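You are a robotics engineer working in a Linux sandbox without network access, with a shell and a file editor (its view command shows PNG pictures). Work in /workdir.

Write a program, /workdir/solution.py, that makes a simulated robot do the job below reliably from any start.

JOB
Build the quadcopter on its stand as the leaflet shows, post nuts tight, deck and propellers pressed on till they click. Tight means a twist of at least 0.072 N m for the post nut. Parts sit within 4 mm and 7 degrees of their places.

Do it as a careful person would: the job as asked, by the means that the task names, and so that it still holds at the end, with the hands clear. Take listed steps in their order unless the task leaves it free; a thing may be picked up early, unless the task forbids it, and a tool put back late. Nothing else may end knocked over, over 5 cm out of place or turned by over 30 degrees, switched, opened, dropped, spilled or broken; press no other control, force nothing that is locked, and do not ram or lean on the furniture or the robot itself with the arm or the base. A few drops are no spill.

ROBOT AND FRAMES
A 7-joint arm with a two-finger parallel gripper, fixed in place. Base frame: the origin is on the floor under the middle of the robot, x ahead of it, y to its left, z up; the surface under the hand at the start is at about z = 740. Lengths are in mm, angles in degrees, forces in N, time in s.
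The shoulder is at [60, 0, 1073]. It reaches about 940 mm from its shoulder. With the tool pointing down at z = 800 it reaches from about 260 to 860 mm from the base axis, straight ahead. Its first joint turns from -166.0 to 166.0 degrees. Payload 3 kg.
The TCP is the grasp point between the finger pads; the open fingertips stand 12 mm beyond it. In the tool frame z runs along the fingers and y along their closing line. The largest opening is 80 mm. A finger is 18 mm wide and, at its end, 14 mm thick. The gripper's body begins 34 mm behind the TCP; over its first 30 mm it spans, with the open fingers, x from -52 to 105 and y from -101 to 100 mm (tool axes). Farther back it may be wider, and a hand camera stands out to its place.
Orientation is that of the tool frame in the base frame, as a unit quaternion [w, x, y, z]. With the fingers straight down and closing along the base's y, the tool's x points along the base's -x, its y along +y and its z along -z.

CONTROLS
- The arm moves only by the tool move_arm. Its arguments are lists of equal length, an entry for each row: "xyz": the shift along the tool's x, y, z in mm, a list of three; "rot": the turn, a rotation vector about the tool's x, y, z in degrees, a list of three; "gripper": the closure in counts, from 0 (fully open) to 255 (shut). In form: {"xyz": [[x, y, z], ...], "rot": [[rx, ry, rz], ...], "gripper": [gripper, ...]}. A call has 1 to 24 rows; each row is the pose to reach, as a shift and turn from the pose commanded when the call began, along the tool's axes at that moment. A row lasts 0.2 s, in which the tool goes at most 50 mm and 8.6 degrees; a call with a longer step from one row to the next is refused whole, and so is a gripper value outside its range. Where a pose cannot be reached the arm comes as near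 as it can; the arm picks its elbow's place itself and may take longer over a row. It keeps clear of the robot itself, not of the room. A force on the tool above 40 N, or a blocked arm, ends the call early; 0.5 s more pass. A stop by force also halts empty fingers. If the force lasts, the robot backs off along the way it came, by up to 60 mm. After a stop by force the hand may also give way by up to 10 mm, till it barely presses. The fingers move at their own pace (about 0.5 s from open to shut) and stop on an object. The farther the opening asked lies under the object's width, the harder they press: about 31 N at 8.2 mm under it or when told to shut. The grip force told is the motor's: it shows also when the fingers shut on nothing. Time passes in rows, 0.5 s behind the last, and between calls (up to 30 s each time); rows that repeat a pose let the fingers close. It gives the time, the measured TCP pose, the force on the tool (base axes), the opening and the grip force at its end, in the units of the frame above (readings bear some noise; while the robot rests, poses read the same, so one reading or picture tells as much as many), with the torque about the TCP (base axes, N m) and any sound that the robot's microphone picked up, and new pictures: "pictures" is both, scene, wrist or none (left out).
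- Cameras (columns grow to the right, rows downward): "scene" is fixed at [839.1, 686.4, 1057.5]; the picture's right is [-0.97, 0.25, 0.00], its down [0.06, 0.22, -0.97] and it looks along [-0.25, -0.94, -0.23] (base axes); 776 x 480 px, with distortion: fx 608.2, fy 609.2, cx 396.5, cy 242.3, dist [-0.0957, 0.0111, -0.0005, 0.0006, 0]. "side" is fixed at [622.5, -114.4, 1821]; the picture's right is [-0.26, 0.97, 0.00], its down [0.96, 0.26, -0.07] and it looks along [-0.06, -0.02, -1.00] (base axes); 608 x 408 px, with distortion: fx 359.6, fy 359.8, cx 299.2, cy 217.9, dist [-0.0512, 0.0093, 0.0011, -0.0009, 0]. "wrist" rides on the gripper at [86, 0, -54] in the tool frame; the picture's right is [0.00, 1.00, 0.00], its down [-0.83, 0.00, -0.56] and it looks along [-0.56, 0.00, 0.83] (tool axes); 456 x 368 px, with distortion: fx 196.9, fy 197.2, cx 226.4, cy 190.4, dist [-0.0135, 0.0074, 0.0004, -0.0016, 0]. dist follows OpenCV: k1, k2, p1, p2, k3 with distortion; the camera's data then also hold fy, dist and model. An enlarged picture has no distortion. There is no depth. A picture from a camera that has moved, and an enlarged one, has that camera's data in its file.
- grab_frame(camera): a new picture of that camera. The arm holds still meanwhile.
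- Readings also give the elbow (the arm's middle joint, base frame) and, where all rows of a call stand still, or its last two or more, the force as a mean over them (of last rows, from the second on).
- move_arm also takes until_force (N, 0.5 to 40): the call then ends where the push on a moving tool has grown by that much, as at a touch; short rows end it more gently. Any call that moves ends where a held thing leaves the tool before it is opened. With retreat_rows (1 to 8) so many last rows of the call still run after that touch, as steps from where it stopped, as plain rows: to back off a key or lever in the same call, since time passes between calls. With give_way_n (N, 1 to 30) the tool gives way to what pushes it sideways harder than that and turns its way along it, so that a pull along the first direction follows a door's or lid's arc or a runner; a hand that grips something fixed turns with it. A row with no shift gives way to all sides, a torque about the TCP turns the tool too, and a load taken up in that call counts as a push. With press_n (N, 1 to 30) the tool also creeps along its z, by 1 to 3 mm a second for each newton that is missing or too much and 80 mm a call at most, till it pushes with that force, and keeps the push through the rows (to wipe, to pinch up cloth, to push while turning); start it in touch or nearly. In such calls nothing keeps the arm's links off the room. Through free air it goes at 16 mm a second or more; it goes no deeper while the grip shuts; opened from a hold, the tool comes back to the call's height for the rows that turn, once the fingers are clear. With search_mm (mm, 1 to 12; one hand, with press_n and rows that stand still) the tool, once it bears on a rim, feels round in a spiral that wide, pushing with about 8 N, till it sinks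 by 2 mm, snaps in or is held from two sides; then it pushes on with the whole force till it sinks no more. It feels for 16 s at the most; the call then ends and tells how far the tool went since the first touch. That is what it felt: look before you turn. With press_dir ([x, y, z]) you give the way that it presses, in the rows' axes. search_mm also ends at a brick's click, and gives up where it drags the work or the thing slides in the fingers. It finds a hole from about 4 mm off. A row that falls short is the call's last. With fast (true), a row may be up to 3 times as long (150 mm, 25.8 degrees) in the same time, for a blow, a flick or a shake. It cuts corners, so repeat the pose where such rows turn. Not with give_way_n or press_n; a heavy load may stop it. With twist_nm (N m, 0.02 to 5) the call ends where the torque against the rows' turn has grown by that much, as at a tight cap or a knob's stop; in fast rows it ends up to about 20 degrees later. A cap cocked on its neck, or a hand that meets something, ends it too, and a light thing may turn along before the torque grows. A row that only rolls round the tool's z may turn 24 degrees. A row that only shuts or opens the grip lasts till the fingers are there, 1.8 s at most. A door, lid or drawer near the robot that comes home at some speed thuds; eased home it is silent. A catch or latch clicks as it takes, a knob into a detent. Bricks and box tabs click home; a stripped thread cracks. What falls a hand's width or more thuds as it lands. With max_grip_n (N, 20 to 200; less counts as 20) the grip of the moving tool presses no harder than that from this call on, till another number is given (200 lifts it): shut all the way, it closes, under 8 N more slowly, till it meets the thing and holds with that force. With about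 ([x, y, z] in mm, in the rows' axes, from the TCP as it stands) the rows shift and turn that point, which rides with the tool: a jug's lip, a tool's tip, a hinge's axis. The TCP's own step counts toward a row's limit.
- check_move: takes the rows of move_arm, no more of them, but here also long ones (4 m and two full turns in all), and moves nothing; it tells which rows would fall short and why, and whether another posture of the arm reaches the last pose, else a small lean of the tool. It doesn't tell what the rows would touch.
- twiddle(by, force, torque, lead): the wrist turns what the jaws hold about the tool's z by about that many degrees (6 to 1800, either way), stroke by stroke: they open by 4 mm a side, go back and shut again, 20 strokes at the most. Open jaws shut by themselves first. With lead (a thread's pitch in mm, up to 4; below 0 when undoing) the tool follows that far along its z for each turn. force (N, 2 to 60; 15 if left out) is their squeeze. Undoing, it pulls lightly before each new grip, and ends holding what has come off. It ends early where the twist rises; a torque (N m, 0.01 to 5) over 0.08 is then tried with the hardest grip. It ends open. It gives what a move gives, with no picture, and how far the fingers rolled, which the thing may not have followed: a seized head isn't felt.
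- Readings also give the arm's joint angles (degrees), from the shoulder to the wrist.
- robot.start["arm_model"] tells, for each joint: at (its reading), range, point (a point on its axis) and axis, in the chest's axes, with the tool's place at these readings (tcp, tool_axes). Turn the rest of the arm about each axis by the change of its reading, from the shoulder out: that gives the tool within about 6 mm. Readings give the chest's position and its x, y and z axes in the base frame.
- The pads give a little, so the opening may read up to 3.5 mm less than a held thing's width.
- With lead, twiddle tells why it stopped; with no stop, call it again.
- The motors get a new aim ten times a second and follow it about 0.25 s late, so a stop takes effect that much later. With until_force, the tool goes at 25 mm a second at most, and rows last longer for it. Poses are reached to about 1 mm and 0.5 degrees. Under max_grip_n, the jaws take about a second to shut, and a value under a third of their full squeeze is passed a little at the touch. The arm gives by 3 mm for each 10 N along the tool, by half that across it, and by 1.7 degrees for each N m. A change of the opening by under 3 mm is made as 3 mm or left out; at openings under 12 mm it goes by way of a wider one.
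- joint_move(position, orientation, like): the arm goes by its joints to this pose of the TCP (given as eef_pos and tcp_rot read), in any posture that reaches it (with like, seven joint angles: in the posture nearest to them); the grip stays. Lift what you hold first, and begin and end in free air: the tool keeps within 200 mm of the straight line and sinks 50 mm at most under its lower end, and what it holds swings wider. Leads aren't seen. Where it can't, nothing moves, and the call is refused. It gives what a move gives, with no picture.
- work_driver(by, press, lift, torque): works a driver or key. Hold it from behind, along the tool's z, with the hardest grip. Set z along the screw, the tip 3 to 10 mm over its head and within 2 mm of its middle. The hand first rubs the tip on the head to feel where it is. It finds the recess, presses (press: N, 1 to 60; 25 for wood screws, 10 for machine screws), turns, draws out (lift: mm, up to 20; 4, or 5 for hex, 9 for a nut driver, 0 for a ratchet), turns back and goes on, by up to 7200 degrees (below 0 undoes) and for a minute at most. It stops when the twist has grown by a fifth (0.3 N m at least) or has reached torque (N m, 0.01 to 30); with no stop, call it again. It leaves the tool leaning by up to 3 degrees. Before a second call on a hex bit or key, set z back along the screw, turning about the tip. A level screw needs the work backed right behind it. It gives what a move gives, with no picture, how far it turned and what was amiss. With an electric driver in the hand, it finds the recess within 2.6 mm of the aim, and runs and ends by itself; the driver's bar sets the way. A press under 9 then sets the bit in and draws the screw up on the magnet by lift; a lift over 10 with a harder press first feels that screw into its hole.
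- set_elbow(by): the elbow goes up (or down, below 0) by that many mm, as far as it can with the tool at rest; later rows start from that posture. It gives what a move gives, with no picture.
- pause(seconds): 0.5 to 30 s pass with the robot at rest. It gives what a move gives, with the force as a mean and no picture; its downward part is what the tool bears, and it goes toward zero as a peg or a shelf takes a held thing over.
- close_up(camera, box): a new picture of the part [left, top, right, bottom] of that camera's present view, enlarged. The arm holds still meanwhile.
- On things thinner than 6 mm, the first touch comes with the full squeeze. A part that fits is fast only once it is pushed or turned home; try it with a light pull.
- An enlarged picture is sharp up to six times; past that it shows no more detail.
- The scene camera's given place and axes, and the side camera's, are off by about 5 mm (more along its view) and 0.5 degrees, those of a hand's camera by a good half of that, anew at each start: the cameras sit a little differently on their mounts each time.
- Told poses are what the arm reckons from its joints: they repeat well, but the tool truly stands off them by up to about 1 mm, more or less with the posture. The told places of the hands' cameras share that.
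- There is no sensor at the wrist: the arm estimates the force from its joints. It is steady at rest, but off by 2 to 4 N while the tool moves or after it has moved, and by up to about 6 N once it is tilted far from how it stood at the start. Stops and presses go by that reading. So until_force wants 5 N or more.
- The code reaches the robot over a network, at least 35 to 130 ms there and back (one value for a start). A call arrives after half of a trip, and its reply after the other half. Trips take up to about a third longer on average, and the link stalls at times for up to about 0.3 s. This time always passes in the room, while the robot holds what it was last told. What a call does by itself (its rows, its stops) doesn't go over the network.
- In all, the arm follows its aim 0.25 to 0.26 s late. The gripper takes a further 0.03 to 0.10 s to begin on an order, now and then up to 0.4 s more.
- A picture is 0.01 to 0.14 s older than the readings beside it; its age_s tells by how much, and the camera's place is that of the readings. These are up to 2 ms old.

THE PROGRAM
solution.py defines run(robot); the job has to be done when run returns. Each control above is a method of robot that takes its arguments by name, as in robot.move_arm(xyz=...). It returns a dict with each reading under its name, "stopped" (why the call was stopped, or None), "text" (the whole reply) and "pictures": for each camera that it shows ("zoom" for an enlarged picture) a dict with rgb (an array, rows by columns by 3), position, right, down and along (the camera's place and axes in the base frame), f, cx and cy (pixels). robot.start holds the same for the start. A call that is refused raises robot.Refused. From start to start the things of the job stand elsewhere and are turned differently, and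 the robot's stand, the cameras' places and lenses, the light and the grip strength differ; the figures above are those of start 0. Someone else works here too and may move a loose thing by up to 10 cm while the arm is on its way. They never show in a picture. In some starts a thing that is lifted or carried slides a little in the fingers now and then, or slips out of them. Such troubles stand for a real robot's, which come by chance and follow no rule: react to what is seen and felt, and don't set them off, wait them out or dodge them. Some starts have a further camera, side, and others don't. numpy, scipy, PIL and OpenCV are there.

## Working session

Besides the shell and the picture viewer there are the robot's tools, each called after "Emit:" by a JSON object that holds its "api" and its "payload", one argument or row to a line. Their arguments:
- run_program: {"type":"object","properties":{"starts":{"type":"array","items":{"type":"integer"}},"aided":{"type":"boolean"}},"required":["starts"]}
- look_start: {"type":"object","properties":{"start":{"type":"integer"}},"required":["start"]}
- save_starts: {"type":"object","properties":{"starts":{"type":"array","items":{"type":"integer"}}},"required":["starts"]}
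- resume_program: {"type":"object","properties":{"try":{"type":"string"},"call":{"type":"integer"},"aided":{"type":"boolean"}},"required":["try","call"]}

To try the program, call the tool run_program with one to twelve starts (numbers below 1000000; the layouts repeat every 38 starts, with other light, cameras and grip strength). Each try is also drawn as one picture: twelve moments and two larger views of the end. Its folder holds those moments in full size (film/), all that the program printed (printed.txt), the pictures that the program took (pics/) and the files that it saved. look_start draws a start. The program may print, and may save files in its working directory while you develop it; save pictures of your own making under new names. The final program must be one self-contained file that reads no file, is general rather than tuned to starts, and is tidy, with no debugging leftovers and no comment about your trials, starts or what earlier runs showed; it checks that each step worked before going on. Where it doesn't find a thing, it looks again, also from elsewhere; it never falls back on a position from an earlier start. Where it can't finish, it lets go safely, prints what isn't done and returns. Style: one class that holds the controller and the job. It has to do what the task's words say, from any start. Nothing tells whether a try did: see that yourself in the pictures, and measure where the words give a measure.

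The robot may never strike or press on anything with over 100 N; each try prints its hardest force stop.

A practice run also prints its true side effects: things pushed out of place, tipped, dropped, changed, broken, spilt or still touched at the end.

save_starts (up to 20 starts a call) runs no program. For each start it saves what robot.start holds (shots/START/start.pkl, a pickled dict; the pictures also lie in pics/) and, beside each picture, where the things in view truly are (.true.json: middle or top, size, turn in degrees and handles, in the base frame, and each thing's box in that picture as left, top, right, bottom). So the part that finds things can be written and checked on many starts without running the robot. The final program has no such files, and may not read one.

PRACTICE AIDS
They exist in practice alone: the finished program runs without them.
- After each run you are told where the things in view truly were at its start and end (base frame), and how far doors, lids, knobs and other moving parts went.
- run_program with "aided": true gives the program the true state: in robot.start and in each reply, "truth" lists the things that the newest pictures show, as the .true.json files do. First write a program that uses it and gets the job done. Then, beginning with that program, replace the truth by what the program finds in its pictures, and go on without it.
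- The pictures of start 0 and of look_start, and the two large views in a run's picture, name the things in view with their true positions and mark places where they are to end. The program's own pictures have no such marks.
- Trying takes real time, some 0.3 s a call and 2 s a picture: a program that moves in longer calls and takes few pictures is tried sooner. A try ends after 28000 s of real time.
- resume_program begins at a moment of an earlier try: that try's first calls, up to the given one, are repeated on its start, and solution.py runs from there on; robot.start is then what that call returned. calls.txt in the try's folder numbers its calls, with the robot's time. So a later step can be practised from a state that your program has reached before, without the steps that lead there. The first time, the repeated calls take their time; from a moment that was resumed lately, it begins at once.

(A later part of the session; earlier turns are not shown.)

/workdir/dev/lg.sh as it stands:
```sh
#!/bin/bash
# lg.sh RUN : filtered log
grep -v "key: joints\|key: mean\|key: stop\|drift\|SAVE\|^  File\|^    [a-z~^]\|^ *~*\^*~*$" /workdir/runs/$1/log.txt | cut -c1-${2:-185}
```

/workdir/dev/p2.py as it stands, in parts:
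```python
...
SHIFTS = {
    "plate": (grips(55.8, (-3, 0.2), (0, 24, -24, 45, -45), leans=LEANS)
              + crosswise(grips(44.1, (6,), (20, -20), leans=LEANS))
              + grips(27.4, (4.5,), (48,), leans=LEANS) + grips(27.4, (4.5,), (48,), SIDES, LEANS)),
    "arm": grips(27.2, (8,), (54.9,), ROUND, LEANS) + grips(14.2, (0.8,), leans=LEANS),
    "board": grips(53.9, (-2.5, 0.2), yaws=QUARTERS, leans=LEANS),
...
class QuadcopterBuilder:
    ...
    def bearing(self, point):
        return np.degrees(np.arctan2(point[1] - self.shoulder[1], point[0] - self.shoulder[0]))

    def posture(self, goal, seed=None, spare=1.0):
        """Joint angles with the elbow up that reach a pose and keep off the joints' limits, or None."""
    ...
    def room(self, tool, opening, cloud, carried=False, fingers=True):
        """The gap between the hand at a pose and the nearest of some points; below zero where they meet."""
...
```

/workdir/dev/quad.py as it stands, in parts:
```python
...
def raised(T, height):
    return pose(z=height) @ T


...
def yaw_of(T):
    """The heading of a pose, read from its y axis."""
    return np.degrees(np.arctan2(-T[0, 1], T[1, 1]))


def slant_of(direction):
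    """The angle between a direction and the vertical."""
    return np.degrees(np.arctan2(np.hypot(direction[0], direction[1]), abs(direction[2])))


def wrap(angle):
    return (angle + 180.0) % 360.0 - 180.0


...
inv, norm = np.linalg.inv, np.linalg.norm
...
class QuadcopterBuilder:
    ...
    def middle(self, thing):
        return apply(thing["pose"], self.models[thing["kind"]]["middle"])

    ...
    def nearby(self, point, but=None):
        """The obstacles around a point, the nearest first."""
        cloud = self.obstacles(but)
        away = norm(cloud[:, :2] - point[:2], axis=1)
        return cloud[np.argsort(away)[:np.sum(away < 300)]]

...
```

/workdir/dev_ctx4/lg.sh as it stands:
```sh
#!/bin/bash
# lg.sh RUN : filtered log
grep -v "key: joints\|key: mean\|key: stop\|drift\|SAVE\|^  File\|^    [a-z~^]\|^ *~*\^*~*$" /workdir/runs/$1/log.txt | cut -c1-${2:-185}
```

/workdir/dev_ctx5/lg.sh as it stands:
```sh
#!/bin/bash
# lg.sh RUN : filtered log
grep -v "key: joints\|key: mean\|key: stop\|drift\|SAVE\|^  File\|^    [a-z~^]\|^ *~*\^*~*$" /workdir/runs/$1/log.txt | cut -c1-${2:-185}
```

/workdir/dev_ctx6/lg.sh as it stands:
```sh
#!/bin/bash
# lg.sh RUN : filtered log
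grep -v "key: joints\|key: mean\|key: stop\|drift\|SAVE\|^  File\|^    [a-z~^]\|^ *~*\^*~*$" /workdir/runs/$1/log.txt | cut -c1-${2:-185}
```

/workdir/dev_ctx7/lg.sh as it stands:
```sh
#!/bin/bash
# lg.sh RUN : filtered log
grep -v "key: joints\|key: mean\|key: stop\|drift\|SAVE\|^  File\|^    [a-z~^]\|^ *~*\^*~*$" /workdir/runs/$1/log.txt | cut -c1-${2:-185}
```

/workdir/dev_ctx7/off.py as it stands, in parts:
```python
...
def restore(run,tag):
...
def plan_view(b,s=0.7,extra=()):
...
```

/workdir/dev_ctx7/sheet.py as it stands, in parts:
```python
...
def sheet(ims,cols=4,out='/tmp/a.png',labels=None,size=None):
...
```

```bash
cd /workdir; dev/lg.sh 024_start26 200 | sed -n '/^\[90[0-9]/,/^\[1075/p' | grep -v "descend left" | cut -c1-170 | head -50; echo; dev/lg.sh 024_start30 190 | sed -n '/INSTALL plate/,/INSTALL red/p' | head -44
```

```text
[900 t1667]   push 25 {} from 
[901 t1669]    key: heard snap
[902 t1670]   pushed  [-3.1 -1.7  8.1] clicked True
[904 t1673]   press_on done True
[909 t1678] inspect white propeller True [-0.09 -0.33  0.94  0.83  0.23  0.35] shown 0.68 o136 
[909 t1678] == INSTALL white propeller
[915 t1689] locate white propeller [169.76 280.11  -0.34] yaw -94.8 tilt 0.0 moved 0.5 fits 11 shown 0.84 o137
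[915 t1689] DRAG white propeller [169.76 280.11  -0.34] yaw -94.8 tilt 0.0 tool [163.8  280.63  28.85] yaw 175.2 tilt 30.0
[920 t1713]    STOP: stopped in row 20: the force on the tool passed its limit at 40 N (the readings are from after the s F [-1.3  1.  -0.4] w 0.0 at [169.01 337.94  25.1
[923 t1717]   dragged to [174.79 339.9   -0.38] yaw -94.8 tilt 0.0
[931 t1727] locate white propeller [178.7  324.87  -0.62] yaw -96.1 tilt 0.0 moved 15.5 fits 11 shown 0.83 o138
[931 t1727] DRAG white propeller [178.7  324.87  -0.62] yaw -96.1 tilt 0.0 tool [172.75 325.53  28.57] yaw 173.9 tilt 30.0
[938 t1752]   dragged to [181.05 346.75  -0.64] yaw -96.1 tilt 0.0
[944 t1761] locate white propeller [183.98 343.87  -0.91] yaw -97.0 tilt 0.0 moved 4.1 fits 12 shown 0.91 o139
[944 t1761] DRAG white propeller [183.98 343.87  -0.91] yaw -97.0 tilt 0.0 tool [178.47 341.54  28.29] yaw -157.0 tilt 30.0
[949 t1780]    STOP: stopped in row 9: the force on the tool passed its limit at 40 N (the readings are from after the st F [-1.   0.6 -1.3] w 0.0 at [173.01 352.74  26.1
[952 t1784]   dragged to [160.5  399.09  -0.92] yaw -97.0 tilt 0.0
[962 t1796] locate white propeller [183.46 351.9   -0.62] yaw -98.0 tilt 0.0 moved 52.5 fits 11 shown 0.84 o140
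[962 t1796] DRAG white propeller [183.46 351.9   -0.62] yaw -98.0 tilt 0.0 tool [177.91 349.66  28.57] yaw -158.0 tilt 30.0
[966 t1813]    STOP: stopped in row 8: the force on the tool passed its limit at 40 N (the readings are from after the st F [-0.6  0.4  0. ] w 0.0 at [175.21 353.44  25.5
[969 t1818]   dragged to [160.94 407.51  -0.64] yaw -98.0 tilt 0.0
[979 t1829] locate white propeller [185.42 353.91  -0.63] yaw -98.3 tilt 0.0 moved 58.9 fits 11 shown 0.82 o141
[979 t1829] DRAG white propeller [185.42 353.91  -0.63] yaw -98.3 tilt 0.0 tool [183.21 359.5   28.56] yaw 111.7 tilt 30.0
[986 t1854]   dragged to [163.21 409.65  -0.65] yaw -98.3 tilt 0.0
[996 t1867] locate white propeller [184.97 354.2    0.06] yaw -99.9 tilt 0.0 moved 59.6 fits 11 shown 0.82 o142
[996 t1867] DRAG white propeller [184.97 354.2    0.06] yaw -99.9 tilt 0.0 tool [179.55 356.74  29.26] yaw 155.1 tilt 30.0
[1003 t1893]   dragged to [164.32 410.53   0.04] yaw -99.9 tilt 0.0
[1013 t1905] locate white propeller [185.63 355.78  -0.16] yaw -101.3 tilt 0.0 moved 58.8 fits 11 shown 0.83 o143
[1013 t1905] DRAG white propeller [185.63 355.78  -0.16] yaw -101.3 tilt 0.0 tool [179.66 355.41  29.03] yaw -176.3 tilt 30.0
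[1017 t1924]    STOP: stopped in row 7: the force on the tool passed its limit at 40 N (the readings are from after the st F [-0.5  0.6 -2.3] w 0.0 at [179.31 360.84  25.
[1020 t1928]   dragged to [179.86 445.59  -0.21] yaw -101.3 tilt 0.0
[1030 t1940] locate white propeller [188.79 360.39  -0.34] yaw -101.0 tilt 0.0 moved 85.7 fits 11 shown 0.78 o144
[1030 t1940] DRAG white propeller [188.79 360.39  -0.34] yaw -101.0 tilt 0.0 tool [183.14 358.45  28.85] yaw -161.0 tilt 30.0
[1035 t1960]    STOP: stopped in row 18: the force on the tool passed its limit at 40 N (the readings are from after the s F [-0.5  0.7 -0.1] w 0.0 at [166.52 405.64  26.
[1038 t1965]   dragged to [169.22 417.11  -0.36] yaw -101.0 tilt 0.0
[1038 t1965] SETBACK the white propeller could not be taken
[1047 t1975] locate white propeller [176.4  401.05  -0.19] yaw -105.5 tilt 0.0 moved 17.6 fits 11 shown 0.85 o145
[1047 t1975] DRAG white propeller [176.4  401.05  -0.19] yaw -105.5 tilt 0.0 tool [170.61 399.56  29.01] yaw -165.5 tilt 30.0
[1051 t1995]    STOP: stopped in row 18: the force on the tool passed its limit at 40 N (the readings are from after the s F [-0.9  0.8  0.7] w 0.0 at [158.52 444.54  15.
[1054 t2000]   dragged to [161.36 459.13  -0.22] yaw -105.5 tilt 0.0
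[1064 t2011] locate white propeller [178.2  408.74  -0.9 ] yaw -115.3 tilt 0.0 moved 53.1 fits 11 shown 0.80 o146
[1064 t2011] grasp white propeller grip [-1.34  0.   19.94] yaw 180 lean 42 w 14 o 24
[1075 t2027]   held white propeller w 12.9 d [-0.14  0.17  0.14] dp [ 0.21 -0.14 -0.17] fits 1 shown 0.87 o147 

[50 t57] == INSTALL plate
[56 t76] locate plate [-145.87 -312.08    7.68] yaw -17.4 tilt 17.2 moved 0.6 fits 3 shown 0.94 o001
[56 t76] grasp plate grip [21.37  6.18 19.97] yaw 0 lean 45 w 44.1 o 54.1
[67 t90]   descend left -0.92 err [-0.34 -0.36  0.93 -0.06 -0.07 -0.12] F [ 2.9 -1.1  3.9]
[69 t93] SETBACK the fingers did not get the plate
[77 t106] locate plate [-146.14 -312.75    7.57] yaw -17.2 tilt 16.9 moved 1.0 fits 3 shown 0.93 o002
[77 t106] grasp plate grip [21.39  6.08 19.99] yaw 0 lean 45 w 44.1 o 54.1
[87 t120]   descend left -0.33 err [-0.02 -0.04  0.42 -0.14  0.34 -0.08] F [1.1 0.3 3.4]
[89 t123] SETBACK the fingers did not get the plate
[97 t136] locate plate [-146.34 -312.73    7.64] yaw -17.3 tilt 16.8 moved 0.3 fits 10 shown 0.87 o003
[97 t136] grasp plate grip [21.33  6.05 20.06] yaw -0 lean 45 w 44.1 o 54.1
[107 t150]   descend left 0.3 err [ 0.32 -0.1  -0.12 -0.07 -0.37  0.3 ] F [ 0.5 -0.9  1.8]
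[109 t153] SETBACK the fingers did not get the plate
[111 t156] SURVEY ['plate', 'red arm', 'black arm', 'power board', 'nut', 'lying nut', 'camera', 'autopilot', 'deck', 'battery', 'white propeller', 'orange propeller']
[137 t183]   surveyed 18
[143 t198] locate plate [-146.47 -313.29    7.4 ] yaw -16.9 tilt 16.5 moved 0.7 fits 3 shown 0.93 o004
[143 t198] grasp plate grip [21.38  5.95 20.04] yaw 0 lean 45 w 44.1 o 54.1
[154 t213]   descend left -0.38 err [ 0.37 -0.45  0.84  0.01  0.18  0.38] F [-0.1 -1.9  1.7]
[156 t216] SETBACK the fingers did not get the plate
[164 t229] locate plate [-146.69 -313.66    7.33] yaw -16.8 tilt 16.4 moved 0.9 fits 2 shown 0.88 o005
[164 t229] grasp plate grip [  0.03 -12.01  25.35] yaw 90 lean 58 w 44.1 o 54.1
[173 t244]   descend left -0.87 err [-0.72  0.21  0.53 -0.02  0.12 -0.01] F [0.1 0.3 0.9]
[176 t247]   held plate w 42.1 d [-0.15  0.19  0.44] dp [ 0.5  -0.44 -0.31] fits 1 shown 0.94 o006 
[185 t265]   held plate w 42.1 d [-0.04  0.07 -0.11] dp [ 0.   -0.04 -0.01] fits 1 shown 0.93 o007 
[187 t271]   descend left -0.06 err [-0.15  0.34 -0.03  0.27 -0.05 -0.38] F [0.1 1.6 1.2]
[189 t274] set down plate [ 64. 220.   0.] yaw 22.8 tilt 0.1
[197 t280] locate plate [ 64.64 215.59  -0.58] yaw 23.2 tilt 0.1 moved 4.5 fits 3 shown 0.93 o008
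[197 t280] grasp plate grip [ 0.  -0.  12.2] yaw 180 lean 0 w 55.8 o 65.8
[206 t291]    STOP: stopped in row 8: the force on the tool passed its limit at 40 N (the readings are from after the st F [1.1 1.8 2.2] w 66.1 at [ 64.39 215.85  12.78] yaw 135.1 tilt 0.1
[206 t291]   descend left 1.29 err [-0.27 -0.34 -1.29  0.06 -0.09  0.13] F [1.1 1.8 2.2]
[209 t294]   held plate w 55.0 d [-0.12 -0.08 -0.09] dp [ 0.1  -0.17  0.06] fits 1 shown 0.91 o009 
[213 t298]   held plate w 55.0 d [-0.06 -0.04 -0.04] dp [-0.   -0.01  0.02] fits 1 shown 0.90 o010 
[214 t298]   base stand [ 0.22  0.25 -0.12 -0.03 -0.08  0.01] shown 0.89 o011
[217 t302]   held plate w 55.0 d [0.03 0.04 0.02] dp [-0.    0.02 -0.01] fits 1 shown 0.90 o012 
[218 t302]   base stand [-0.04 -0.16  0.06 -0.01 -0.04  0.02] shown 0.83 o013
[221 t304]   base stand [ 0.11  0.13 -0.09  0.   -0.02 -0.01] shown 0.85 o014
[224 t306]   base stand [-0.01 -0.09 -0.03 -0.01 -0.01 -0.01] shown 0.83 o015
[226 t310]   descend left 1.24 err [ 0.   -0.59 -1.24 -0.1  -0.15 -0.07] F [-0.4  0.5  3.8]
[226 t310]   inserted [-0.03  0.56  0.24 -0.1   0.15  0.07]
[233 t317] inspect plate True [-0.04  0.53 -0.08  0.2   0.11  0.05] shown 0.91 o016 
[233 t317] == INSTALL red arm
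```

```bash
cd /workdir; cat > /tmp/t13.py <<'E'
from off import *
np.set_printoptions(precision=1,suppress=True,linewidth=200)
b=restore('024_start54','10'); ims=[plan_view(b,0.6)]
t=[t for t in b.loose if t['kind']=='camera'][0]
print('shoulder',b.shoulder,'r',norm(b.middle(t)[:2]-b.shoulder[:2]),'bearing',b.bearing(b.middle(t)),'yaw',yaw_of(t['pose']))
cloud=b.nearby(b.middle(t),t)
for g,w in SHIFTS['camera']:
    tool=t['pose']@g
    print(round(yaw_of(g)),round(slant_of(g[:3,2])),w,'az',round(wrap(np.degrees(np.arctan2(tool[1,2],tool[0,2]))-b.bearing(tool[:3,3]))),'room',round(b.room(tool,w+10,cloud),1),[b.posture(raised(tool,h),None,s) is not None for h,s in ((0,1),(0,.3),(45,1),(110,.4),(170,.4))])
b=restore('024_start26','14'); ims.append(plan_view(b,0.6))
sheet(ims,2)
E
dev/py /tmp/t13.py | grep -v "False, False, False, False, False"
```

```text
shoulder [  60.1    0.1 1073. ] r 871.6575737555977 bearing 49.36811508177164 yaw 16.241937048957325
180 30 19.1 az -30 room -12.3 [False, False, True, True, True]
180 30 19.1 az -30 room -10.6 [False, False, True, True, True]
0 28 19.1 az -30 room -11.1 [False, False, False, True, True]
0 28 19.1 az -30 room -9.4 [False, False, True, True, True]
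180 42 19.1 az -32 room -20.9 [True, True, True, True, True]
180 42 19.1 az -32 room -18.9 [True, True, True, True, True]
```

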